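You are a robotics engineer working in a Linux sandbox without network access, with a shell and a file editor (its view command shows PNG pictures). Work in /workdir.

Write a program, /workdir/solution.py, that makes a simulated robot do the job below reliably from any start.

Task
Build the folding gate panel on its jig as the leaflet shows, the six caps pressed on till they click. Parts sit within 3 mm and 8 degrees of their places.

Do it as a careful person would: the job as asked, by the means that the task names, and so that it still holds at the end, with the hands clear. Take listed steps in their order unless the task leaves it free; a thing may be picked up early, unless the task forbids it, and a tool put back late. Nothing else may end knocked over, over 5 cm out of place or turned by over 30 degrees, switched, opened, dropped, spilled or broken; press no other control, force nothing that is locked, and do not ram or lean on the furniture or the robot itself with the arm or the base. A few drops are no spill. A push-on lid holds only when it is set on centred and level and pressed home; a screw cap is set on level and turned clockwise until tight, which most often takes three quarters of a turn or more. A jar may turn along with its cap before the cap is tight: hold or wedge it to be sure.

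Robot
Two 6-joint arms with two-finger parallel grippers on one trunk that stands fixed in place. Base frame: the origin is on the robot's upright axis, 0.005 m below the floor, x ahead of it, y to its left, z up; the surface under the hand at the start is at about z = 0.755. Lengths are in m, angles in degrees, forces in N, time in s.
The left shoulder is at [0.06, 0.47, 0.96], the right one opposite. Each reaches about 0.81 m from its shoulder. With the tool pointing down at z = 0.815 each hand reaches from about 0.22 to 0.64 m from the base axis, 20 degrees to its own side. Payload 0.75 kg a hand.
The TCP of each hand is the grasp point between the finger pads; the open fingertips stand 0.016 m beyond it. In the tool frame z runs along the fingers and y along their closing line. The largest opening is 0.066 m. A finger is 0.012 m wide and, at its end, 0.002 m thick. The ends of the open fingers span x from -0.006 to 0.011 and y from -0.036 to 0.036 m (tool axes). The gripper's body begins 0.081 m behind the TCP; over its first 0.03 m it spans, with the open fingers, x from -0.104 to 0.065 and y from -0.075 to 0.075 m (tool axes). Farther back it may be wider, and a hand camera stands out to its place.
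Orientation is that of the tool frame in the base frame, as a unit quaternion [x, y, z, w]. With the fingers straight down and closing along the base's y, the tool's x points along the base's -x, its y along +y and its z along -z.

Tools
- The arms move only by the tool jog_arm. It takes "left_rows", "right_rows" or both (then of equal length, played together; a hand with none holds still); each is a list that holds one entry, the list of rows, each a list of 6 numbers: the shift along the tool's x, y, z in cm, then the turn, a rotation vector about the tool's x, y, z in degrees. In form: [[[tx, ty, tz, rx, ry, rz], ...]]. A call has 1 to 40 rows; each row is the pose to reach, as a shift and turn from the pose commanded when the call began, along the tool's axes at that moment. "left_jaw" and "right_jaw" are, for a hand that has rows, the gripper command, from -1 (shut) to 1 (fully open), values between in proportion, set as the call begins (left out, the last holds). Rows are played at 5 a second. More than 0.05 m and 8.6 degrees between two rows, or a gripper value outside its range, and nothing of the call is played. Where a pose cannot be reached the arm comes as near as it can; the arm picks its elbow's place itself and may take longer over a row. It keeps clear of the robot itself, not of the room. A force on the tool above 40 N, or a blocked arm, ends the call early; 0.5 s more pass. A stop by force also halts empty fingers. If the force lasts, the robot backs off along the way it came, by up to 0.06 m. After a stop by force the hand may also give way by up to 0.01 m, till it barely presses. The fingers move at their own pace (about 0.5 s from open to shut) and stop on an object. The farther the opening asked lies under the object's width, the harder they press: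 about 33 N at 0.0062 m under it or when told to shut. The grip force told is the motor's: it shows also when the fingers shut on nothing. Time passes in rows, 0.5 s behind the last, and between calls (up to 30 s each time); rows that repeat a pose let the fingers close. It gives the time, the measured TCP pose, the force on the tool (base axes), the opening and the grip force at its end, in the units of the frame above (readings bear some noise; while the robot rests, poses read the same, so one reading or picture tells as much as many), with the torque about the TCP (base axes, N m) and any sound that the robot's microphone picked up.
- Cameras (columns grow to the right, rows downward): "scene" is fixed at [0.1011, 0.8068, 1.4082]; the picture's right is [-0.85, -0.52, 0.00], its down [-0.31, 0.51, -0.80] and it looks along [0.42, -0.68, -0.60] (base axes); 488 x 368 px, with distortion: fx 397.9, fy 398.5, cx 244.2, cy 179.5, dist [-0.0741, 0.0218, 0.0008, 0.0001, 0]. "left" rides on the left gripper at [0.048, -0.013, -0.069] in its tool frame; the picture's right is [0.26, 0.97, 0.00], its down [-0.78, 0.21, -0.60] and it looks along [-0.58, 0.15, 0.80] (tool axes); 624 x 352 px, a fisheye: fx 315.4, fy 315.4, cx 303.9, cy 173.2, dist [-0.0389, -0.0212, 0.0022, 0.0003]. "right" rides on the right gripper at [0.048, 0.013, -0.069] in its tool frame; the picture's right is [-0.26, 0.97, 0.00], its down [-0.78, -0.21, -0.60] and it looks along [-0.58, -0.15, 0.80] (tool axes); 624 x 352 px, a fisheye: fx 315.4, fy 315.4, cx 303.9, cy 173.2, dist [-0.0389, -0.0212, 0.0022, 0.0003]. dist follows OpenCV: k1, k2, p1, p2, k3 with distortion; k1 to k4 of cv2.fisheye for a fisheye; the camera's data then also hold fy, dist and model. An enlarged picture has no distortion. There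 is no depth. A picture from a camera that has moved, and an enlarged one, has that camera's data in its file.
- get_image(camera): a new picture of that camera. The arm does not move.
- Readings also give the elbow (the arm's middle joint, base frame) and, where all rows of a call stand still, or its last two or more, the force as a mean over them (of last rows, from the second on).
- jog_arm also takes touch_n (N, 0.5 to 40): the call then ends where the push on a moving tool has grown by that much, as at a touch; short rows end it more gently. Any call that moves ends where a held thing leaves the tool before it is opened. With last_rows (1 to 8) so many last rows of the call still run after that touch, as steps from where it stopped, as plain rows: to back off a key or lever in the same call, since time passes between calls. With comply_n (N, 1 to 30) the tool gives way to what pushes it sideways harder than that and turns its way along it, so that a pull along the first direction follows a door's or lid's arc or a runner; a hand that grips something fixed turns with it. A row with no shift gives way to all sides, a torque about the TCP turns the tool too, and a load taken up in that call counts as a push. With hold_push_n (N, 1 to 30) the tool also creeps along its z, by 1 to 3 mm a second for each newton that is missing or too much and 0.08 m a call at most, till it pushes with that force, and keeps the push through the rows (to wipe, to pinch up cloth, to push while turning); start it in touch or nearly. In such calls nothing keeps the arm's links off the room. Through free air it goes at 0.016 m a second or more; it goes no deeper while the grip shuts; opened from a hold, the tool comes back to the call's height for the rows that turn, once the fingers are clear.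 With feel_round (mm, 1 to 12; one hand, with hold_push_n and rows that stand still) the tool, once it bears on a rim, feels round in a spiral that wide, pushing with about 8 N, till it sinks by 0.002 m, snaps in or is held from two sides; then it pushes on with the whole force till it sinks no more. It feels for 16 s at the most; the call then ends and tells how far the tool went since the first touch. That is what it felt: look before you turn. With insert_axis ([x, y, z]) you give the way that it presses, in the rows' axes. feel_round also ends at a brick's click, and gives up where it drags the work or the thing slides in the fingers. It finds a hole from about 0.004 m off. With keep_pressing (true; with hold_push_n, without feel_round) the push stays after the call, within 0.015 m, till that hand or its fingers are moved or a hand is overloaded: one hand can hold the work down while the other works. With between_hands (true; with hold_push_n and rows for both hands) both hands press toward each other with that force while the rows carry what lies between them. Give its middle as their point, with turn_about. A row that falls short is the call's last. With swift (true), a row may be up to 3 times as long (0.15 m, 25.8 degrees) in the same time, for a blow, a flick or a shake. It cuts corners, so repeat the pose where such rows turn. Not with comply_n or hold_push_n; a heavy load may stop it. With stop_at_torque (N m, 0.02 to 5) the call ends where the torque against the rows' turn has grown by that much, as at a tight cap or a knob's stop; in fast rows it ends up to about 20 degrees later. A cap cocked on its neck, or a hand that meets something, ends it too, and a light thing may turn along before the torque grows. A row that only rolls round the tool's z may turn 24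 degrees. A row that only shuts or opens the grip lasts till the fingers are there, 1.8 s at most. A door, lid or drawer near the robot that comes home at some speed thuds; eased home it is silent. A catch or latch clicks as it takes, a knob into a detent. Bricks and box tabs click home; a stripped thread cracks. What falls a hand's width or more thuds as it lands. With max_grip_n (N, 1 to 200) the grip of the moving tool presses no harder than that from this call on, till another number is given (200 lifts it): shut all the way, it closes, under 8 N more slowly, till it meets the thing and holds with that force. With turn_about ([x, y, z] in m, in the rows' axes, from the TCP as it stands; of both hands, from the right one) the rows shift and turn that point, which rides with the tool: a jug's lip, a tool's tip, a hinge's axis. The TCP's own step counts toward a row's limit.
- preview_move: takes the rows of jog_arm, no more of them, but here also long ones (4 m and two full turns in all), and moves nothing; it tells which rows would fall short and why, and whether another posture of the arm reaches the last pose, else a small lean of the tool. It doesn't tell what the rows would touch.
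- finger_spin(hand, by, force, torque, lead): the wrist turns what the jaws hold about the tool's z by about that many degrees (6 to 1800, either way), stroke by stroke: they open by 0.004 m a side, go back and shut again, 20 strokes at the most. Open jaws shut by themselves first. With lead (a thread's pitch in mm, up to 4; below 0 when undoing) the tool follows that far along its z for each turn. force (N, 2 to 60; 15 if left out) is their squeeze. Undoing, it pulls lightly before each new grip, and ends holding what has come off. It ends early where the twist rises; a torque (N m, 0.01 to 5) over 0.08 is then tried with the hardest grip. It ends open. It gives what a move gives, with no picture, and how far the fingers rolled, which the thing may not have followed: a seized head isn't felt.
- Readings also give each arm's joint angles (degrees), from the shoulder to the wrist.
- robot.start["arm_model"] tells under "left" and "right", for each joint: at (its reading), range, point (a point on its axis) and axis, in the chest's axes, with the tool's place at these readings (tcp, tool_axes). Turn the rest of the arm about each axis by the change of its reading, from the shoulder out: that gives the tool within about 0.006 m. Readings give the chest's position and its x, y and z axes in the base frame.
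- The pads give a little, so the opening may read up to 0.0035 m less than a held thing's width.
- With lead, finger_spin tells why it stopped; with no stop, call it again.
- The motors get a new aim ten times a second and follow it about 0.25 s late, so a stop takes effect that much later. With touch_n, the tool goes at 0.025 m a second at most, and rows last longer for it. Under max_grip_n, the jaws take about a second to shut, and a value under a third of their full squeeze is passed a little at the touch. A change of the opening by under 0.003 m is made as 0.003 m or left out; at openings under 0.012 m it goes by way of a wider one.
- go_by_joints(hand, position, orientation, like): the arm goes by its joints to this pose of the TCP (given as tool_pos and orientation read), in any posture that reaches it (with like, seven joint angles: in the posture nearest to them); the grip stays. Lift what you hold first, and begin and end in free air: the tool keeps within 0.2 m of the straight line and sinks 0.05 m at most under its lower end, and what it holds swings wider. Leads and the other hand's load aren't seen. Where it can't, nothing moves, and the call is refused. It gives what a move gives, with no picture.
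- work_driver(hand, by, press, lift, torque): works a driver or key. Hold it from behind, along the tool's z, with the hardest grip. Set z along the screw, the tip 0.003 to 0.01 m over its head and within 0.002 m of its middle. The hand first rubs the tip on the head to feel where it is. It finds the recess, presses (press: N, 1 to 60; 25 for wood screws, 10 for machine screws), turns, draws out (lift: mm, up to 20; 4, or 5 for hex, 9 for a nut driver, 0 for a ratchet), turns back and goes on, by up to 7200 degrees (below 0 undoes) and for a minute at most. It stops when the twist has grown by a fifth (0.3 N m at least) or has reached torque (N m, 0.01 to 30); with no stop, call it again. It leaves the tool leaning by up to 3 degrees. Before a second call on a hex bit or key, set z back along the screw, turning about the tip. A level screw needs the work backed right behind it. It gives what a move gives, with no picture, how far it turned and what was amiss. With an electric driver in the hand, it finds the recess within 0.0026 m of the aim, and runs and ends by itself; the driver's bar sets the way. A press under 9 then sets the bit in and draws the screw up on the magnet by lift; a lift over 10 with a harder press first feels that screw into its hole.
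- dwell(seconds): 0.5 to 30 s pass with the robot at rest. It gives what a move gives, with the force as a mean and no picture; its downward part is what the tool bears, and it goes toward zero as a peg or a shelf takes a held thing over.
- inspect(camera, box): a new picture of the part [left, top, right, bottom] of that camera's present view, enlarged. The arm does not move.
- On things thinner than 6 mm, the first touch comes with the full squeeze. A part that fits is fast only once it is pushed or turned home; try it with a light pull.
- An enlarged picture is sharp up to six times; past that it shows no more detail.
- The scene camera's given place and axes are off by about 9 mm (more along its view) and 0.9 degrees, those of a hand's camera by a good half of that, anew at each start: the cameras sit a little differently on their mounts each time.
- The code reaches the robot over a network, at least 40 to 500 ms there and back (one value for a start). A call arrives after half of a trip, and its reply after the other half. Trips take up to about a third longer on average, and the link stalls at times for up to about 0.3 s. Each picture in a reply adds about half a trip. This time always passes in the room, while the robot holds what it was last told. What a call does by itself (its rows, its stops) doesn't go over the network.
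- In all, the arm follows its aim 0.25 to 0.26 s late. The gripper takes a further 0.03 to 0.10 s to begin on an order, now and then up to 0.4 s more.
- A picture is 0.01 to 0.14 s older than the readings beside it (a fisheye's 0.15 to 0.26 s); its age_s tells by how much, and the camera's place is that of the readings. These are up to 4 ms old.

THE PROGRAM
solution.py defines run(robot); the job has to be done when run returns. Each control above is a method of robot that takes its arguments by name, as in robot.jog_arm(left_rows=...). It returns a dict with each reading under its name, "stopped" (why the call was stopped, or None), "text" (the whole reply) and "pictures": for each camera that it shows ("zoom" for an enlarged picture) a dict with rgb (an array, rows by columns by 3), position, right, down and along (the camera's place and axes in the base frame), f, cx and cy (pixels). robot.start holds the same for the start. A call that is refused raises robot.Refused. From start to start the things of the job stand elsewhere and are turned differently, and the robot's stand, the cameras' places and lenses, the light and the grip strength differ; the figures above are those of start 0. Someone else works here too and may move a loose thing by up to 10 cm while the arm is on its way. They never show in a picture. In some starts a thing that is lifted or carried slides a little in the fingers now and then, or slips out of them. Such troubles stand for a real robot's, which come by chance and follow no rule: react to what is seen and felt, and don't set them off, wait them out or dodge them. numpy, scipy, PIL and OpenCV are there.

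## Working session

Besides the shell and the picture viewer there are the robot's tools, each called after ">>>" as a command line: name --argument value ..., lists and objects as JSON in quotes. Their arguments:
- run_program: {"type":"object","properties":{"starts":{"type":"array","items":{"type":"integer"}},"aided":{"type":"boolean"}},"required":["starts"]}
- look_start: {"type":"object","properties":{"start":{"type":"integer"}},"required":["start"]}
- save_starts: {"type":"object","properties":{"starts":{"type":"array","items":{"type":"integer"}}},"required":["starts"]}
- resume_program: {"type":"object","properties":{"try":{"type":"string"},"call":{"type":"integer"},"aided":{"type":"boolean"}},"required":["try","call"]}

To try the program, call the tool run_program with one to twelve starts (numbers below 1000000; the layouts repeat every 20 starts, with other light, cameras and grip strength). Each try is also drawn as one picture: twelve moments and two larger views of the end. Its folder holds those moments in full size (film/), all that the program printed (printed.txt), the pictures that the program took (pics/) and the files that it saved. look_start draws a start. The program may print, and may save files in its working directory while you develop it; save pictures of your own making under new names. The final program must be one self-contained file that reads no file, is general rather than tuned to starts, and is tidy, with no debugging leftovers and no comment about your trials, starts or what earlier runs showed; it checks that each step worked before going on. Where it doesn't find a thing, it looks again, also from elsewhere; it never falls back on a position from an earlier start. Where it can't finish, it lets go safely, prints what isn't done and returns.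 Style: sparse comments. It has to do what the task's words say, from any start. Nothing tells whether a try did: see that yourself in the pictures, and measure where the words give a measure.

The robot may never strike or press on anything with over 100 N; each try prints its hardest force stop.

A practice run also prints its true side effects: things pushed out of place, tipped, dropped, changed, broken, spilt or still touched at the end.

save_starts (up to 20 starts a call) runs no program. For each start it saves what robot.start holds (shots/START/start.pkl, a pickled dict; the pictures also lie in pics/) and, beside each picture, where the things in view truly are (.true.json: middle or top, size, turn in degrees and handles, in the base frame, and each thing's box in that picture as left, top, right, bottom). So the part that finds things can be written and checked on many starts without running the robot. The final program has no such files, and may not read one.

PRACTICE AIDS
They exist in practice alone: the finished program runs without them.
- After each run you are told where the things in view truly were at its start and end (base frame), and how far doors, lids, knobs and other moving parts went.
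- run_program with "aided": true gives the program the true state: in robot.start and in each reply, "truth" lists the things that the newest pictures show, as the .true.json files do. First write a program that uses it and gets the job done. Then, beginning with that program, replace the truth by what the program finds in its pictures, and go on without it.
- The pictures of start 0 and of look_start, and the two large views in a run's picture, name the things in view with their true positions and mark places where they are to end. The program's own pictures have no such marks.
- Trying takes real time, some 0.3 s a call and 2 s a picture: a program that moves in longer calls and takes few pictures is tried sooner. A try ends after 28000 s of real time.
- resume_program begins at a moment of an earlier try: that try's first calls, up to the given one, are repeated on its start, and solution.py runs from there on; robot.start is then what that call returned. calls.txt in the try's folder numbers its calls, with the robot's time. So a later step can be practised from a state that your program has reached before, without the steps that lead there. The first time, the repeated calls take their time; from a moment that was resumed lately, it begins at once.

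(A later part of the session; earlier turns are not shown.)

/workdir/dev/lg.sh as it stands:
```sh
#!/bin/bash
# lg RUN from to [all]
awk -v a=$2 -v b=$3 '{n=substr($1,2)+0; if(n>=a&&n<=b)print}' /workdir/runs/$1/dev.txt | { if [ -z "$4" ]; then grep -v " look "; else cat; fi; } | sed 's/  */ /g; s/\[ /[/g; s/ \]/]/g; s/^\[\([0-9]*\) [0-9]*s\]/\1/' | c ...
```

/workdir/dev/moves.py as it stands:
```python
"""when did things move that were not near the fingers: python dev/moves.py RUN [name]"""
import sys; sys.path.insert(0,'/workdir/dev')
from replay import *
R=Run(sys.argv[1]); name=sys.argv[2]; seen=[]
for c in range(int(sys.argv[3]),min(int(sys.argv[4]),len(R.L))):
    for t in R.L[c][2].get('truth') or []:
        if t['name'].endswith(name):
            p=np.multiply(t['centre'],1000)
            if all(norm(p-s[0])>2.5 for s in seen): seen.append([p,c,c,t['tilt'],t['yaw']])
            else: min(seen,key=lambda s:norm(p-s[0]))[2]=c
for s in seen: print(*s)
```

>>> run_program --starts '[30015,40019,30013,50000,50002,50003,50004,50010,50011,50012,50017,50018]' --aided true

```text
start 30015: the program ran to its end; ended at 1156 s after 758 calls; force stops 0; side effects: none; picture: runs/047_start30015/film.png
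truly, at the start (base frame, m): gate jig middle [0.416, -0.041, 0.759], turned 14.0 degrees; gate post middle [0.473, 0.284, 0.775], turned -77.0 degrees; gate post middle [0.462, 0.331, 0.775], turned -77.0 degrees; gate post middle [0.451, 0.378, 0.775], turned -77.0 degrees; riveted slat middle [0.427, -0.274, 0.775], turned -89.0 degrees; plain slat middle [0.426, -0.233, 0.772], turned -89.0 degrees; riveted slat middle [0.428, -0.356, 0.775], turned -89.0 degrees; plain slat middle [0.428, -0.315, 0.772], turned -89.0 degrees; brass spacer middle [0.399, 0.205, 0.771], turned -77.0 degrees; brass spacer middle [0.574, 0.246, 0.771], turned -77.0 degrees; press cap middle [0.289, -0.284, 0.756], turned 64.0 degrees; press cap middle [0.365, -0.39, 0.767], turned 4.0 degrees; press cap middle [0.4, -0.431, 0.767], turned 123.0 degrees; press cap middle [0.451, -0.412, 0.767], turned 1.0 degrees; press cap middle [0.364, -0.427, 0.767], turned 7.0 degrees; press cap middle [0.535, -0.41, 0.767], turned 1.0 degrees
truly, at the end (base frame, m): gate jig middle [0.416, -0.041, 0.759], turned 14.0 degrees; gate post middle [0.295, -0.071, 0.778], turned 14.0 degrees; gate post middle [0.416, -0.04, 0.778], turned 14.0 degrees; gate post middle [0.538, -0.009, 0.778], turned 14.0 degrees; riveted slat middle [0.356, -0.056, 0.782], turned 158.0 degrees; plain slat middle [0.356, -0.056, 0.783], turned -129.0 degrees; riveted slat middle [0.478, -0.025, 0.782], turned 158.0 degrees; plain slat middle [0.477, -0.025, 0.783], turned 51.0 degrees; brass spacer middle [0.274, 0.011, 0.779], turned 178.0 degrees; brass spacer middle [0.559, -0.091, 0.779], turned -156.0 degrees; brass spacer middle [0.517, 0.073, 0.783], turned -97.0 degrees; press cap middle [0.437,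 -0.123, 0.792], turned 24.0 degrees; press cap middle [0.274, 0.011, 0.792], turned -70.0 degrees; press cap middle [0.316, -0.154, 0.792], turned 163.0 degrees; press cap middle [0.517, 0.073, 0.792], turned -29.0 degrees; press cap middle [0.395, 0.042, 0.792], turned -82.0 degrees
Trying again: the cap is not where it should be.
The panel is built and all six caps have clicked.
real 1947 s cpu 76 s

start 40019: the program ran to its end; ended at 1828 s after 943 calls; force stops 0; side effects: none; picture: runs/047_start40019/film.png
truly, at the start (base frame, m): gate jig middle [0.553, 0.03, 0.768], turned -85.0 degrees; gate post middle [0.513, 0.312, 0.784], turned -74.0 degrees; gate post middle [0.5, 0.358, 0.784], turned -74.0 degrees; gate post middle [0.487, 0.404, 0.784], turned -74.0 degrees; riveted slat middle [0.554, -0.22, 0.783], turned -85.0 degrees; plain slat middle [0.55, -0.179, 0.78], turned -85.0 degrees; riveted slat middle [0.561, -0.302, 0.783], turned -85.0 degrees; plain slat middle [0.557, -0.261, 0.78], turned -85.0 degrees; brass spacer middle [0.443, 0.23, 0.779], turned -74.0 degrees; brass spacer middle [0.5, 0.246, 0.779], turned -74.0 degrees; brass spacer middle [0.558, 0.262, 0.779], turned -74.0 degrees; brass spacer middle [0.616, 0.278, 0.779], turned -74.0 degrees; press cap middle [0.618, -0.361, 0.775], turned -85.0 degrees; press cap middle [0.422, -0.315, 0.764], turned 24.0 degrees; press cap middle [0.545, -0.359, 0.775], turned 5.0 degrees; press cap middle [0.587, -0.356, 0.775], turned 5.0 degrees
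truly, at the end (base frame, m): gate jig middle [0.553, 0.03, 0.768], turned -85.0 degrees; gate post middle [0.552, 0.029, 0.787], turned -85.0 degrees; gate post middle [0.542, 0.155, 0.787], turned 95.0 degrees; gate post middle [0.563, -0.095, 0.787], turned -85.0 degrees; riveted slat middle [0.548, 0.092, 0.79], turned 58.0 degrees; plain slat middle [0.547, 0.092, 0.791], turned -49.0 degrees; riveted slat middle [0.557, -0.033, 0.79], turned 59.0 degrees; plain slat middle [0.558, -0.033, 0.791], turned -49.0 degrees; brass spacer middle [0.647, -0.088, 0.791], turned -155.0 degrees; brass spacer middle [0.478, -0.102, 0.787], turned -167.0 degrees; brass spacer middle [0.457, 0.147, 0.791], turned -106.0 degrees; press cap middle [0.637, 0.036, 0.8], turned -31.0 degrees; press cap middle [0.468, 0.022, 0.8], turned -96.0 degrees; press cap middle [0.648, -0.088, 0.8], turned 85.0 degrees; press cap middle [0.626, 0.162, 0.8], turned 94.0 degrees; press cap middle [0.457, 0.147, 0.8], turned 102.0 degrees
The panel is built and all six caps have clicked.
real 2970 s cpu 120 s

start 30013: the program ran to its end; ended at 1726 s after 918 calls; force stops 0; side effects: none; picture: runs/047_start30013/film.png
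truly, at the start (base frame, m): gate jig middle [0.53, 0.03, 0.757], turned -83.0 degrees; gate post middle [0.499, 0.329, 0.773], turned -69.0 degrees; gate post middle [0.482, 0.374, 0.773], turned -69.0 degrees; gate post middle [0.465, 0.419, 0.773], turned -69.0 degrees; riveted slat middle [0.54, -0.219, 0.772], turned -83.0 degrees; plain slat middle [0.535, -0.179, 0.769], turned -83.0 degrees; riveted slat middle [0.549, -0.301, 0.772], turned -83.0 degrees; plain slat middle [0.545, -0.26, 0.769], turned -83.0 degrees; brass spacer middle [0.437, 0.241, 0.768], turned -69.0 degrees; press cap middle [0.455, -0.346, 0.764], turned 17.0 degrees; press cap middle [0.499, -0.339, 0.764], turned -104.0 degrees; press cap middle [0.535, -0.359, 0.764], turned 7.0 degrees; press cap middle [0.626, -0.329, 0.764], turned 156.0 degrees; press cap middle [0.409, -0.284, 0.753], turned -138.0 degrees; press cap middle [0.66, -0.344, 0.764], turned 7.0 degrees; gate slat board middle [0.546, -0.27, 0.757], turned -83.0 degrees
truly, at the end (base frame, m): gate jig middle [0.53, 0.03, 0.757], turned -83.0 degrees; gate post middle [0.516, 0.154, 0.776], turned 97.0 degrees; gate post middle [0.53, 0.03, 0.776], turned 97.0 degrees; gate post middle [0.545, -0.094, 0.776], turned -83.0 degrees; riveted slat middle [0.523, 0.092, 0.779], turned 60.0 degrees; plain slat middle [0.523, 0.092, 0.78], turned -47.0 degrees; riveted slat middle [0.537, -0.032, 0.779], turned 60.0 degrees; plain slat middle [0.537, -0.033, 0.78], turned -47.0 degrees; brass spacer middle [0.629, -0.084, 0.78], turned -27.0 degrees; press cap middle [0.431, 0.145, 0.79], turned 139.0 degrees; press cap middle [0.46, -0.104, 0.79], turned 27.0 degrees; press cap middle [0.6, 0.164, 0.79], turned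 -178.0 degrees; press cap middle [0.446, 0.02, 0.79], turned 47.0 degrees; gate post board middle [0.494, 0.343, 0.758], turned -69.0 degrees; gate slat board middle [0.546, -0.27, 0.757], turned -83.0 degrees
Trying again: the post is not where it should be.
Trying again: the cap is not where it should be.
The panel is built and all six caps have clicked.
real 2678 s cpu 123 s

start 50000: the program ran to its end; ended at 1459 s after 912 calls; force stops 0; side effects: none; picture: runs/047_start50000/film.png
truly, at the start (base frame, m): gate jig middle [0.495, 0.057, 0.762], turned 5.0 degrees; gate post middle [0.518, 0.383, 0.778], turned -62.0 degrees; gate post middle [0.495, 0.425, 0.778], turned -62.0 degrees; gate post middle [0.472, 0.467, 0.778], turned -62.0 degrees; riveted slat middle [0.558, -0.192, 0.777], turned -82.0 degrees; plain slat middle [0.553, -0.151, 0.774], turned -82.0 degrees; riveted slat middle [0.569, -0.273, 0.777], turned -82.0 degrees; plain slat middle [0.564, -0.233, 0.774], turned -82.0 degrees; brass spacer middle [0.467, 0.287, 0.773], turned -62.0 degrees; brass spacer middle [0.52, 0.316, 0.773], turned -62.0 degrees; brass spacer middle [0.573, 0.344, 0.773], turned -62.0 degrees; brass spacer middle [0.626, 0.373, 0.773], turned -62.0 degrees; press cap middle [0.463, -0.354, 0.769], turned 174.0 degrees; press cap middle [0.514, -0.337, 0.769], turned 8.0 degrees; press cap middle [0.548, -0.318, 0.769], turned 51.0 degrees; press cap middle [0.587, -0.315, 0.769], turned -26.0 degrees
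truly, at the end (base frame, m): gate jig middle [0.495, 0.057, 0.762], turned 5.0 degrees; gate post middle [0.371, 0.046, 0.781], turned 5.0 degrees; gate post middle [0.496, 0.057, 0.781], turned 5.0 degrees; gate post middle [0.619, 0.068, 0.781], turned 5.0 degrees; riveted slat middle [0.558, 0.063, 0.784], turned -31.0 degrees; plain slat middle [0.558, 0.062, 0.785], turned -139.0 degrees; riveted slat middle [0.434, 0.051, 0.784], turned -31.0 degrees; plain slat middle [0.434, 0.052, 0.785], turned 42.0 degrees; brass spacer middle [0.379, -0.039, 0.785], turned -107.0 degrees; press cap middle [0.503, -0.028, 0.794], turned 156.0 degrees; press cap middle [0.379, -0.039, 0.794], turned 47.0 degrees; press cap middle [0.488, 0.142, 0.794], turned 90.0 degrees; press cap middle [0.612, 0.153, 0.794], turned 27.0 degrees; press cap middle [0.363, 0.13, 0.794], turned 67.0 degrees; gate post board middle [0.511, 0.396, 0.763], turned -62.0 degrees
The panel is built and all six caps have clicked.
real 2561 s cpu 107 s

start 50002: the program ran to its end; ended at 1621 s after 938 calls; force stops 1, the hardest at 40 N; side effects: none; picture: runs/047_start50002/film.png
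truly, at the start (base frame, m): gate jig middle [0.493, -0.083, 0.759], turned 168.0 degrees; gate post middle [0.536, 0.216, 0.775], turned -97.0 degrees; gate post middle [0.542, 0.263, 0.775], turned -97.0 degrees; gate post middle [0.548, 0.311, 0.775], turned -97.0 degrees; riveted slat middle [0.464, -0.348, 0.775], turned -105.0 degrees; plain slat middle [0.475, -0.309, 0.772], turned -105.0 degrees; riveted slat middle [0.442, -0.427, 0.775], turned -105.0 degrees; plain slat middle [0.453, -0.388, 0.772], turned -105.0 degrees; brass spacer middle [0.44, 0.167, 0.771], turned -97.0 degrees; brass spacer middle [0.499, 0.16, 0.771], turned -97.0 degrees; brass spacer middle [0.559, 0.152, 0.771], turned -97.0 degrees; press cap middle [0.326, -0.453, 0.767], turned -15.0 degrees; press cap middle [0.367, -0.45, 0.767], turned -75.0 degrees; press cap middle [0.407, -0.475, 0.767], turned -15.0 degrees; press cap middle [0.448, -0.487, 0.767], turned -15.0 degrees; press cap middle [0.501, -0.483, 0.767], turned 126.0 degrees
truly, at the end (base frame, m): gate jig middle [0.493, -0.083, 0.759], turned 167.0 degrees; gate post middle [0.615, -0.11, 0.778], turned 168.0 degrees; gate post middle [0.493, -0.083, 0.778], turned 168.0 degrees; gate post middle [0.371, -0.055, 0.778], turned 167.0 degrees; riveted slat middle [0.432, -0.069, 0.782], turned 131.0 degrees; plain slat middle [0.432, -0.069, 0.783], turned -157.0 degrees; riveted slat middle [0.554, -0.096, 0.782], turned 131.0 degrees; plain slat middle [0.554, -0.096, 0.783], turned -156.0 degrees; brass spacer middle [0.353, -0.139, 0.783], turned -57.0 degrees; brass spacer middle [0.596, -0.192, 0.779], turned -138.0 degrees; press cap middle [0.474, -0.166, 0.792], turned 14.0 degrees; press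 cap middle [0.597, -0.193, 0.792], turned -45.0 degrees; gate slat board middle [0.451, -0.397, 0.759], turned -105.0 degrees; gate post board middle [0.537, 0.231, 0.76], turned -97.0 degrees
The panel is built and all six caps have clicked.
real 2794 s cpu 123 s

start 50003: the program ran to its end; ended at 1502 s after 849 calls; force stops 0; side effects: none; picture: runs/047_start50003/film.png
truly, at the start (base frame, m): gate jig middle [0.433, -0.003, 0.764], turned -84.0 degrees; gate post middle [0.376, 0.302, 0.78], turned -102.0 degrees; gate post middle [0.385, 0.349, 0.78], turned -102.0 degrees; gate post middle [0.395, 0.396, 0.78], turned -102.0 degrees; riveted slat middle [0.438, -0.253, 0.779], turned -84.0 degrees; plain slat middle [0.434, -0.212, 0.776], turned -84.0 degrees; riveted slat middle [0.446, -0.334, 0.779], turned -84.0 degrees; plain slat middle [0.442, -0.294, 0.776], turned -84.0 degrees; brass spacer middle [0.276, 0.261, 0.775], turned -102.0 degrees; brass spacer middle [0.334, 0.249, 0.775], turned -102.0 degrees; brass spacer middle [0.393, 0.237, 0.775], turned -102.0 degrees; brass spacer middle [0.452, 0.225, 0.775], turned -102.0 degrees; press cap middle [0.308, -0.359, 0.76], turned -27.0 degrees; press cap middle [0.338, -0.394, 0.771], turned 80.0 degrees; press cap middle [0.444, -0.367, 0.771], turned 113.0 degrees; press cap middle [0.478, -0.371, 0.771], turned -170.0 degrees
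truly, at the end (base frame, m): gate jig middle [0.433, -0.003, 0.764], turned -84.0 degrees; gate post middle [0.445, -0.127, 0.783], turned -84.0 degrees; gate post middle [0.433, -0.003, 0.783], turned 96.0 degrees; gate post middle [0.421, 0.121, 0.783], turned 96.0 degrees; riveted slat middle [0.439, -0.065, 0.786], turned 60.0 degrees; plain slat middle [0.44, -0.065, 0.787], turned 132.0 degrees; riveted slat middle [0.428, 0.059, 0.786], turned -120.0 degrees; plain slat middle [0.427, 0.059, 0.787], turned 132.0 degrees; brass spacer middle [0.336, 0.112, 0.787], turned -152.0 degrees; brass spacer middle [0.53, -0.119, 0.787], turned -124.0 degrees; brass spacer middle [0.506, 0.129, 0.783], turned -146.0 degrees; press cap middle [0.349, -0.012, 0.796], turned -78.0 degrees; press cap middle [0.361, -0.136, 0.796], turned 99.0 degrees; press cap middle [0.518, 0.005, 0.796], turned 83.0 degrees; press cap middle [0.506, 0.129, 0.796], turned -103.0 degrees; press cap middle [0.53, -0.119, 0.796], turned 5.0 degrees
The panel is built and all six caps have clicked.
real 2597 s cpu 109 s

start 50004: the program ran to its end; ended at 1083 s after 680 calls; force stops 0; side effects: none; picture: runs/047_start50004/film.png
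truly, at the start (base frame, m): gate jig middle [0.412, -0.111, 0.76], turned -179.0 degrees; gate post middle [0.5, 0.191, 0.776], turned -117.0 degrees; gate post middle [0.521, 0.234, 0.776], turned -117.0 degrees; gate post middle [0.543, 0.276, 0.776], turned -117.0 degrees; riveted slat middle [0.391, -0.344, 0.776], turned -99.0 degrees; plain slat middle [0.397, -0.304, 0.773], turned -99.0 degrees; riveted slat middle [0.378, -0.425, 0.776], turned -99.0 degrees; plain slat middle [0.384, -0.385, 0.773], turned -99.0 degrees; brass spacer middle [0.392, 0.177, 0.772], turned -117.0 degrees; brass spacer middle [0.446, 0.151, 0.772], turned -117.0 degrees; brass spacer middle [0.5, 0.124, 0.772], turned -117.0 degrees; brass spacer middle [0.553, 0.097, 0.772], turned -117.0 degrees; press cap middle [0.27, -0.474, 0.768], turned 45.0 degrees; press cap middle [0.307, -0.471, 0.768], turned -9.0 degrees; press cap middle [0.343, -0.494, 0.768], turned -53.0 degrees; press cap middle [0.39, -0.484, 0.768], turned -9.0 degrees
truly, at the end (base frame, m): gate jig middle [0.412, -0.111, 0.76], turned -179.0 degrees; gate post middle [0.287, -0.112, 0.779], turned -179.0 degrees; gate post middle [0.536, -0.11, 0.779], turned 1.0 degrees; gate post middle [0.412, -0.11, 0.779], turned -179.0 degrees; riveted slat middle [0.474, -0.11, 0.783], turned 144.0 degrees; plain slat middle [0.349, -0.111, 0.784], turned -143.0 degrees; riveted slat middle [0.349, -0.111, 0.783], turned -36.0 degrees; plain slat middle [0.474, -0.11, 0.784], turned -143.0 degrees; brass spacer middle [0.537, -0.195, 0.78], turned -110.0 degrees; brass spacer middle [0.287, -0.197, 0.784], turned -125.0 degrees; press cap middle [0.413, -0.195, 0.793], turned 35.0 degrees; press cap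 middle [0.411, -0.025, 0.793], turned -26.0 degrees; press cap middle [0.537, -0.195, 0.793], turned -106.0 degrees; press cap middle [0.287, -0.197, 0.793], turned 41.0 degrees; press cap middle [0.535, -0.025, 0.793], turned 48.0 degrees; press cap middle [0.286, -0.027, 0.793], turned 51.0 degrees
The panel is built and all six caps have clicked.
real 1994 s cpu 69 s

start 50010: the program ran to its end; ended at 1500 s after 818 calls; force stops 0; side effects: none; picture: runs/047_start50010/film.png
truly, at the start (base frame, m): gate jig middle [0.539, 0.031, 0.764], turned -86.0 degrees; gate post middle [0.513, 0.35, 0.78], turned -105.0 degrees; gate post middle [0.526, 0.396, 0.78], turned -105.0 degrees; gate post middle [0.538, 0.442, 0.78], turned -105.0 degrees; riveted slat middle [0.537, -0.218, 0.78], turned -86.0 degrees; plain slat middle [0.534, -0.178, 0.777], turned -86.0 degrees; riveted slat middle [0.543, -0.3, 0.78], turned -86.0 degrees; plain slat middle [0.54, -0.259, 0.777], turned -86.0 degrees; brass spacer middle [0.411, 0.315, 0.776], turned -105.0 degrees; brass spacer middle [0.469, 0.299, 0.776], turned -105.0 degrees; brass spacer middle [0.527, 0.284, 0.776], turned -105.0 degrees; brass spacer middle [0.585, 0.268, 0.776], turned -105.0 degrees; press cap middle [0.404, -0.293, 0.761], turned 97.0 degrees; press cap middle [0.484, -0.361, 0.772], turned 4.0 degrees; press cap middle [0.601, -0.371, 0.772], turned -147.0 degrees; press cap middle [0.534, -0.36, 0.772], turned 32.0 degrees
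truly, at the end (base frame, m): gate jig middle [0.539, 0.031, 0.764], turned -86.0 degrees; gate post middle [0.53, 0.156, 0.783], turned 94.0 degrees; gate post middle [0.539, 0.032, 0.783], turned -86.0 degrees; gate post middle [0.548, -0.093, 0.783], turned -86.0 degrees; riveted slat middle [0.534, 0.094, 0.787], turned 58.0 degrees; plain slat middle [0.512, -0.058, 0.797], turned -49.0 degrees; riveted slat middle [0.544, -0.031, 0.787], turned 58.0 degrees; plain slat middle [0.534, 0.094, 0.788], turned -50.0 degrees; brass spacer middle [0.463, -0.099, 0.784], turned 87.0 degrees; brass spacer middle [0.469, 0.299, 0.776], turned -105.0 degrees; brass spacer middle [0.585, 0.268, 0.776], turned -105.0 degrees; press cap middle [0.404, -0.293, 0.761], turned 97.0 degrees; press cap middle [0.484, -0.361, 0.772], turned 4.0 degrees; press cap middle [0.601, -0.371, 0.772], turned -147.0 degrees; press cap middle [0.534, -0.36, 0.772], turned 32.0 degrees; press cap middle [0.409, -0.362, 0.761], turned -25.0 degrees
Trying again: the plain slat does not lie as it should.
Trying again: the spacer does not lie as it should.
Trying again: no arm can bring a spacer to its place.
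Trying again: the spacer does not lie as it should.
Trying again: no arm can bring a spacer to its place.
Trying again: the spacer does not lie as it should.
Trying again: no arm can bring a spacer to its place.
Giving up: a spacer could not be fitted.
Not fitted: 1 x plain slat, 3 x spacer, 6 x cap
real 1725 s cpu 147 s

start 50011: the program ran to its end; ended at 1248 s after 763 calls; force stops 0; side effects: none; picture: runs/047_start50011/film.png
truly, at the start (base frame, m): gate jig middle [0.427, 0.062, 0.763], turned -78.0 degrees; gate post middle [0.349, 0.327, 0.779], turned -79.0 degrees; gate post middle [0.34, 0.374, 0.779], turned -79.0 degrees; gate post middle [0.331, 0.422, 0.779], turned -79.0 degrees; riveted slat middle [0.46, -0.186, 0.778], turned -78.0 degrees; plain slat middle [0.451, -0.146, 0.775], turned -78.0 degrees; riveted slat middle [0.477, -0.266, 0.778], turned -78.0 degrees; plain slat middle [0.468, -0.226, 0.775], turned -78.0 degrees; brass spacer middle [0.272, 0.251, 0.774], turned -79.0 degrees; brass spacer middle [0.331, 0.263, 0.774], turned -79.0 degrees; brass spacer middle [0.39, 0.274, 0.774], turned -79.0 degrees; brass spacer middle [0.449, 0.286, 0.774], turned -79.0 degrees; press cap middle [0.386, -0.343, 0.77], turned 12.0 degrees; press cap middle [0.427, -0.334, 0.77], turned 12.0 degrees; press cap middle [0.475, -0.345, 0.77], turned 61.0 degrees; press cap middle [0.518, -0.32, 0.77], turned -148.0 degrees
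truly, at the end (base frame, m): gate jig middle [0.427, 0.062, 0.763], turned -78.0 degrees; gate post middle [0.4, 0.184, 0.782], turned -78.0 degrees; gate post middle [0.453, -0.061, 0.782], turned -78.0 degrees; gate post middle [0.426, 0.062, 0.782], turned 102.0 degrees; riveted slat middle [0.44, 0.0, 0.785], turned 66.0 degrees; plain slat middle [0.414, 0.123, 0.786], turned -42.0 degrees; riveted slat middle [0.413, 0.123, 0.785], turned -114.0 degrees; plain slat middle [0.44, 0.001, 0.786], turned 139.0 degrees; brass spacer middle [0.317, 0.166, 0.786], turned -62.0 degrees; brass spacer middle [0.536, -0.042, 0.786], turned 38.0 degrees; brass spacer middle [0.483, 0.202, 0.782], turned -123.0 degrees; brass spacer middle [0.37, -0.078, 0.782], turned 151.0 degrees; press cap middle [0.51, 0.08, 0.795], turned -58.0 degrees; press cap middle [0.37, -0.079, 0.795], turned 51.0 degrees; press cap middle [0.343, 0.044, 0.795], turned 65.0 degrees; press cap middle [0.483, 0.202, 0.795], turned -76.0 degrees
The panel is built and all six caps have clicked.
real 2151 s cpu 104 s

start 50012: the program ran to its end; ended at 1613 s after 781 calls; force stops 0; side effects: none; picture: runs/047_start50012/film.png
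truly, at the start (base frame, m): gate jig middle [0.469, -0.076, 0.763], turned -3.0 degrees; gate post middle [0.491, 0.199, 0.779], turned -91.0 degrees; gate post middle [0.491, 0.247, 0.779], turned -91.0 degrees; gate post middle [0.492, 0.295, 0.779], turned -91.0 degrees; riveted slat middle [0.48, -0.309, 0.778], turned -95.0 degrees; plain slat middle [0.484, -0.268, 0.775], turned -95.0 degrees; riveted slat middle [0.473, -0.391, 0.778], turned -95.0 degrees; plain slat middle [0.476, -0.35, 0.775], turned -95.0 degrees; brass spacer middle [0.4, 0.14, 0.774], turned -91.0 degrees; brass spacer middle [0.46, 0.139, 0.774], turned -91.0 degrees; brass spacer middle [0.52, 0.138, 0.774], turned -91.0 degrees; press cap middle [0.356, -0.458, 0.77], turned -112.0 degrees; press cap middle [0.417, -0.424, 0.77], turned -81.0 degrees; press cap middle [0.448, -0.464, 0.77], turned -68.0 degrees; press cap middle [0.469, -0.418, 0.77], turned -4.0 degrees; press cap middle [0.409, -0.463, 0.77], turned 12.0 degrees
truly, at the end (base frame, m): gate jig middle [0.469, -0.076, 0.763], turned -3.0 degrees; gate post middle [0.595, -0.083, 0.782], turned 177.0 degrees; gate post middle [0.469, -0.076, 0.782], turned 177.0 degrees; gate post middle [0.345, -0.069, 0.782], turned -3.0 degrees; riveted slat middle [0.532, -0.079, 0.785], turned 140.0 degrees; plain slat middle [0.532, -0.079, 0.786], turned 33.0 degrees; riveted slat middle [0.407, -0.072, 0.785], turned -39.0 degrees; plain slat middle [0.407, -0.072, 0.786], turned -147.0 degrees; brass spacer middle [0.349, 0.016, 0.782], turned -106.0 degrees; brass spacer middle [0.6, 0.002, 0.786], turned -70.0 degrees; press cap middle [0.465, -0.161, 0.796], turned -39.0 degrees; press cap middle [0.599,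 0.002, 0.796], turned -44.0 degrees; press cap middle [0.474, 0.009, 0.796], turned -98.0 degrees; press cap middle [0.59, -0.167, 0.796], turned 35.0 degrees; gate slat board middle [0.475, -0.36, 0.763], turned -95.0 degrees; gate post board middle [0.491, 0.214, 0.764], turned -91.0 degrees
Trying again: the cap is not where it should be.
The panel is built and all six caps have clicked.
real 2547 s cpu 96 s

start 50017: the program ran to its end; ended at 1809 s after 1058 calls; force stops 0; side effects: none; picture: runs/047_start50017/film.png
truly, at the start (base frame, m): gate jig middle [0.476, -0.079, 0.767], turned -93.0 degrees; gate post middle [0.483, 0.208, 0.783], turned -81.0 degrees; gate post middle [0.476, 0.255, 0.783], turned -81.0 degrees; gate post middle [0.469, 0.303, 0.783], turned -81.0 degrees; riveted slat middle [0.444, -0.327, 0.782], turned -93.0 degrees; plain slat middle [0.446, -0.286, 0.779], turned -93.0 degrees; riveted slat middle [0.44, -0.409, 0.782], turned -93.0 degrees; plain slat middle [0.442, -0.368, 0.779], turned -93.0 degrees; brass spacer middle [0.403, 0.135, 0.778], turned -81.0 degrees; brass spacer middle [0.463, 0.144, 0.778], turned -81.0 degrees; brass spacer middle [0.522, 0.153, 0.778], turned -81.0 degrees; brass spacer middle [0.581, 0.162, 0.778], turned -81.0 degrees; press cap middle [0.359, -0.437, 0.774], turned -16.0 degrees; press cap middle [0.387, -0.479, 0.774], turned 98.0 degrees; press cap middle [0.507, -0.489, 0.774], turned -162.0 degrees; press cap middle [0.304, -0.456, 0.764], turned 86.0 degrees
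truly, at the end (base frame, m): gate jig middle [0.476, -0.079, 0.767], turned -93.0 degrees; gate post middle [0.47, -0.204, 0.786], turned 87.0 degrees; gate post middle [0.482, 0.045, 0.786], turned 87.0 degrees; gate post middle [0.476, -0.079, 0.786], turned -93.0 degrees; riveted slat middle [0.473, -0.142, 0.789], turned 51.0 degrees; plain slat middle [0.473, -0.142, 0.79], turned 124.0 degrees; riveted slat middle [0.479, -0.017, 0.789], turned -129.0 degrees; plain slat middle [0.479, -0.017, 0.79], turned 124.0 degrees; brass spacer middle [0.567, 0.041, 0.786], turned -13.0 degrees; brass spacer middle [0.555, -0.208, 0.79], turned -179.0 degrees; brass spacer middle [0.397, 0.049, 0.79], turned -101.0 degrees; press cap middle [0.561, -0.083, 0.8], turned -60.0 degrees; press cap middle [0.391, -0.075, 0.8], turned 128.0 degrees; press cap middle [0.397, 0.049, 0.8], turned -166.0 degrees; press cap middle [0.385, -0.201, 0.8], turned -22.0 degrees; press cap middle [0.567, 0.041, 0.8], turned 79.0 degrees
Trying again: the cap lies another way round.
Trying again: the fingers do not get round the cap.
The panel is built and all six caps have clicked.
real 2727 s cpu 150 s

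start 50018: the program ran to its end; ended at 1599 s after 818 calls; force stops 0; side effects: none; picture: runs/047_start50018/film.png
truly, at the start (base frame, m): gate jig middle [0.463, -0.025, 0.754], turned -87.0 degrees; gate post middle [0.467, 0.302, 0.77], turned -74.0 degrees; gate post middle [0.454, 0.348, 0.77], turned -74.0 degrees; gate post middle [0.441, 0.394, 0.77], turned -74.0 degrees; riveted slat middle [0.458, -0.275, 0.769], turned -87.0 degrees; plain slat middle [0.455, -0.234, 0.766], turned -87.0 degrees; riveted slat middle [0.463, -0.357, 0.769], turned -87.0 degrees; plain slat middle [0.46, -0.316, 0.766], turned -87.0 degrees; brass spacer middle [0.398, 0.219, 0.765], turned -74.0 degrees; brass spacer middle [0.455, 0.236, 0.765], turned -74.0 degrees; brass spacer middle [0.513, 0.253, 0.765], turned -74.0 degrees; brass spacer middle [0.571, 0.27, 0.765], turned -74.0 degrees; press cap middle [0.346, -0.435, 0.761], turned -7.0 degrees; press cap middle [0.403, -0.416, 0.761], turned 3.0 degrees; press cap middle [0.445, -0.414, 0.761], turned 3.0 degrees; press cap middle [0.487, -0.411, 0.761], turned 3.0 degrees
truly, at the end (base frame, m): gate jig middle [0.463, -0.025, 0.754], turned -87.0 degrees; gate post middle [0.456, 0.099, 0.773], turned 93.0 degrees; gate post middle [0.464, -0.025, 0.773], turned 93.0 degrees; gate post middle [0.47, -0.15, 0.773], turned -87.0 degrees; riveted slat middle [0.467, -0.087, 0.776], turned 57.0 degrees; plain slat middle [0.467, -0.087, 0.777], turned 129.0 degrees; riveted slat middle [0.46, 0.037, 0.776], turned -123.0 degrees; plain slat middle [0.46, 0.037, 0.777], turned 129.0 degrees; brass spacer middle [0.371, 0.094, 0.777], turned -72.0 degrees; brass spacer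 middle [0.385, -0.154, 0.773], turned -69.0 degrees; brass spacer middle [0.555, -0.145, 0.777], turned -129.0 degrees; press cap middle [0.385, -0.154, 0.787], turned -7.0 degrees; press cap middle [0.379, -0.03, 0.787], turned 33.0 degrees; press cap middle [0.548, -0.02, 0.787], turned -27.0 degrees; press cap middle [0.371, 0.095, 0.787], turned -7.0 degrees; press cap middle [0.555, -0.145, 0.787], turned 8.0 degrees
Trying again: the post is not where it should be.
The panel is built and all six caps have clicked.
real 2571 s cpu 112 s
```

```bash
cd /workdir; bash dev/lg.sh 047_start50010 0 2000 | grep "PLAN\|TROUBLE\|DONE\|STOPPED" | uniq -f1 | cut -c1-170 | head -70
```

```text
26 PLAN post left tilt 27 off 3 cost 9.69 rest [-31.25 66.67 14.5 1.57]
52 PLAN post right tilt 35 off 4 cost 0.27 
87 DONE post ((-1, 0),)
87 PLAN post left tilt 45 off -9 cost 8.05 
126 DONE post ((0, 0),)
126 PLAN post left tilt 27 off 15 cost 6.31 
158 DONE post ((1, 0),)
158 PLAN spacer left tilt 40 off 3 cost 7.35 
193 DONE spacer ((-1, 1),)
193 PLAN spacer left tilt 27 off 3 cost 6.48 
227 DONE spacer ((1, -1),)
227 PLAN riveted slat right tilt 45 off -9 cost 10.59 rest [93.75 66.67 28.5 1.18]
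260 PLAN riveted slat left tilt 27 off 15 cost 0.36 
300 DONE riveted slat ((0, -1), (1, 1))
300 PLAN riveted slat right tilt 20 off 3 cost 10.53 rest [-93.75 66.67 28.5 1.96]
330 PLAN riveted slat left tilt 35 off -8 cost 0.75 
370 DONE riveted slat ((-1, -1), (0, 1))
370 PLAN plain slat right tilt 45 off -21 cost 8.71 
408 DONE plain slat ((0, 1), (1, -1))
408 PLAN plain slat right tilt 40 off -21 cost 10.37 
458 TROUBLE the plain slat does not lie as it should
458 PLAN plain slat right tilt 40 off 27 cost 7.9 
467 TROUBLE the spacer does not lie as it should
474 TROUBLE no arm can bring a spacer to its place
755 PLAN plain slat right tilt 45 off 27 cost 6.72 
764 TROUBLE the spacer does not lie as it should
776 TROUBLE no arm can bring a spacer to its place
796 PLAN plain slat right tilt 45 off 27 cost 6.74 
805 TROUBLE the spacer does not lie as it should
817 TROUBLE no arm can bring a spacer to its place
```

View /workdir/runs/047_start50010/film.png

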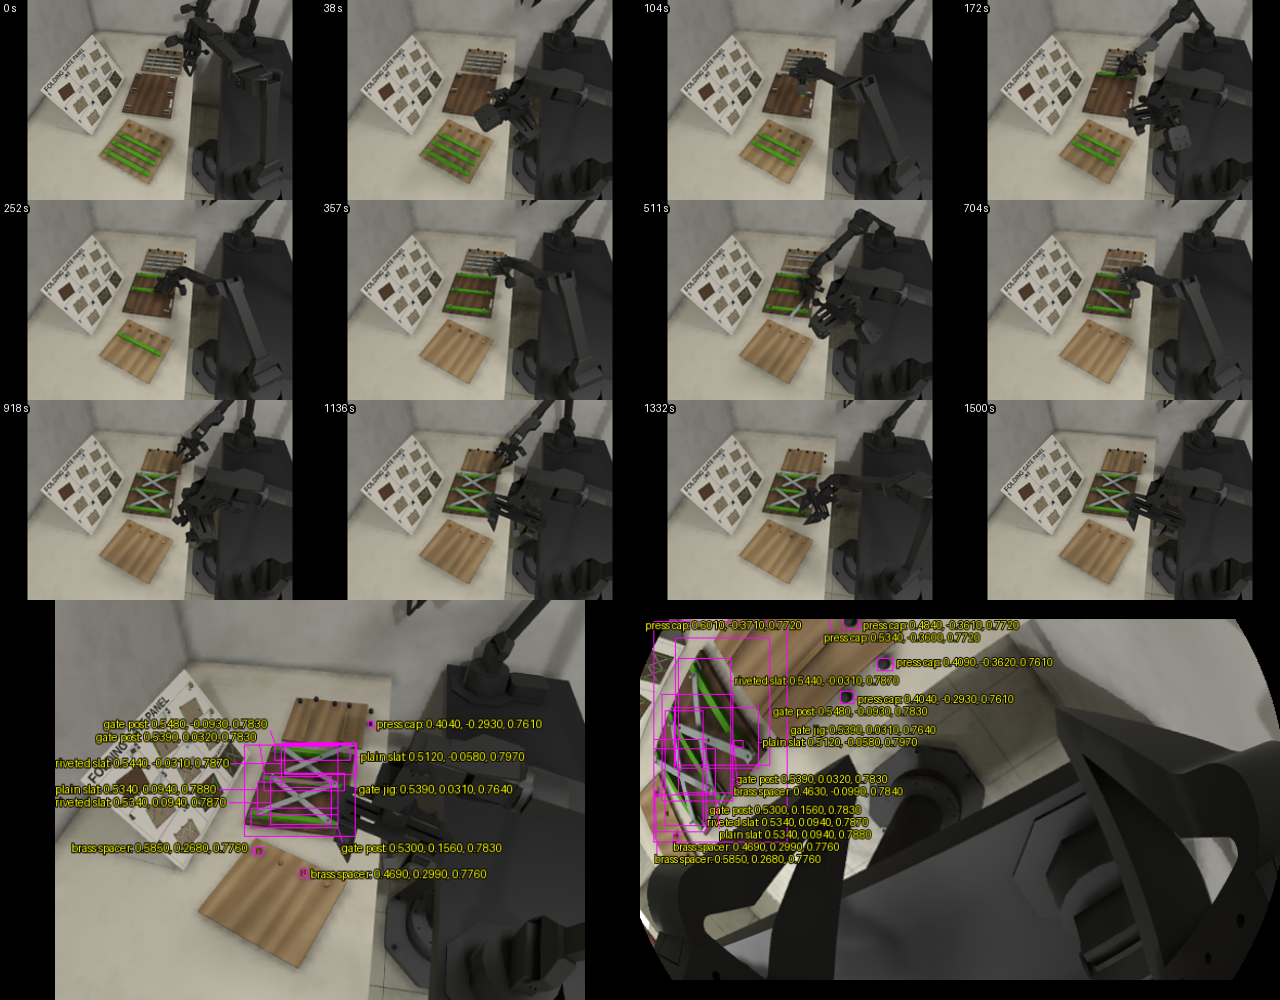

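```bash
cd /workdir && bash dev/lg.sh 047_start50010 408 480 | cut -c1-190; python dev/moves.py 047_start50010 "plain slat" 405 460 | tail -30
```

```text
408 PUT 0.95 0.82/262 col 0.58 [-0.26 -0. 0.44 -0.01]
408 DONE plain slat ((0, 1), (1, -1))
408 PLAN plain slat right tilt 40 off -21 cost 10.37 
412 PUT 0.57 0.51/51 col 0.93 [0.28 -0.44]
415 retry 0.53 0.02 0.54 0.03 1 [3.37 -0.34 8.42]
415 part 0.53 0.02/340 w 50.2 [-4.79 9.31 0. 0. 0. 0.04]
418 jig 0.56 0.38 -> 0.87 0.80 [0.23 0.99 -0.02]
418 retry 0.65 0.03 0.68 0.08 7 [-22.06 -0.48 0.]
418 part 0.65 0.03/332 w 28.2 [1.11 6.25 0. 0. 0. 0.13]
425 TAKE miss [0.45 0.6 0.87] push 1.04 lift 4.67
429 retry 0.55 0.03 0.6 0.09 6 [-21.51 0.38 5.43]
429 load 0.55 0.03/287 w 15.2 [-0. 0. 0. 0. -0. -0.]
433 retry 0.55 0.06 0.64 0.14 6 [-18.4 -13. 5.49]
433 load 0.55 0.06/276 w 15.2 [-0. 0. 0. 0. -0. -0.]
433 guides [-124.41 0.18] [0.48 0.49]
436 retry 0.52 0.03 0.69 0.18 4 [-11.44 -7.48 5.59]
436 load 0.52 0.03/289 w 15.2 [-0. 0. 0. 0. -0. -0.]
441 SETTLED [-0.25 0.55 -1.25 0.1 0.09 -0.7] play 0.38
442 DOWN 11.2 [0.05 0.73 -0.37 0.21 0.52 -0.1] push 0.0
443 DOWN 5.0 [1.21 0.55 0.37 1.45 0.23 1.23] push -0.21
445 retry 0.60 0.09 0.74 0.23 4 [-10.79 -8.89 3.81]
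445 load 0.60 0.09/256 w 15.2 [-1.28 0.99 3.04 -0.13 -0.07 0.43]
445 SEEN [1.46 1.37 -4.06 0.77 2.26 -3.87]
446 DOWN -0.5 [2.5 1.11 -0.58 0.66 3.43 2.57] push 0.56
451 PUT 0.56 0.08/272 col 0.47 [0.08 -0.38 -0.75 -0.38]
451 retry 0.56 0.08 0.65 0.22 0 [-2.9 -2.92 6.5]
455 PUT 0.65 0.12/234 col 0.54 [0.56 -0.53 -0.99 -0.53]
455 retry 0.65 0.12 0.68 0.18 0 [-3.11 -2.61 6.5]
458 PUT 0.67 0.11/230 col 0.54 [0.58 -0.42 -0.77 -0.43]
458 retry 0.67 0.11 0.69 0.14 0 [-2.62 -2.23 6.5]
458 TROUBLE the plain slat does not lie as it should
458 PLAN plain slat right tilt 40 off 27 cost 7.9 
461 PUT 0.20 0.24/5 col 0.00 [0. 0.]
464 PUT 0.00 0.60/0 col 0.00 [0. 0.]
467 PUT 0.50 0.30/6 col 0.00 [0.16 -0.12]
467 TROUBLE the spacer does not lie as it should
474 TROUBLE no arm can bring a spacer to its place
477 PUT 0.50 0.24/8 col 0.00 [0.24 -0.2]
[ 534. -178.  777.] 405 426 0 -86.0
[534.  94. 788.] 405 459 0 -50.0
[ 535. -177.  819.] 427 429 1 -86.0
[ 534. -177.  855.] 430 430 1 -86.0
[508. -59. 857.] 431 433 3 -49.0
[511. -59. 816.] 434 436 3 -49.0
[511. -59. 813.] 437 441 3 -49.0
[507. -60. 810.] 438 440 2 -49.0
[510. -58. 809.] 442 442 2 -49.0
[511. -58. 804.] 443 445 2 -49.0
[512. -58. 797.] 446 459 4 -49.0
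```

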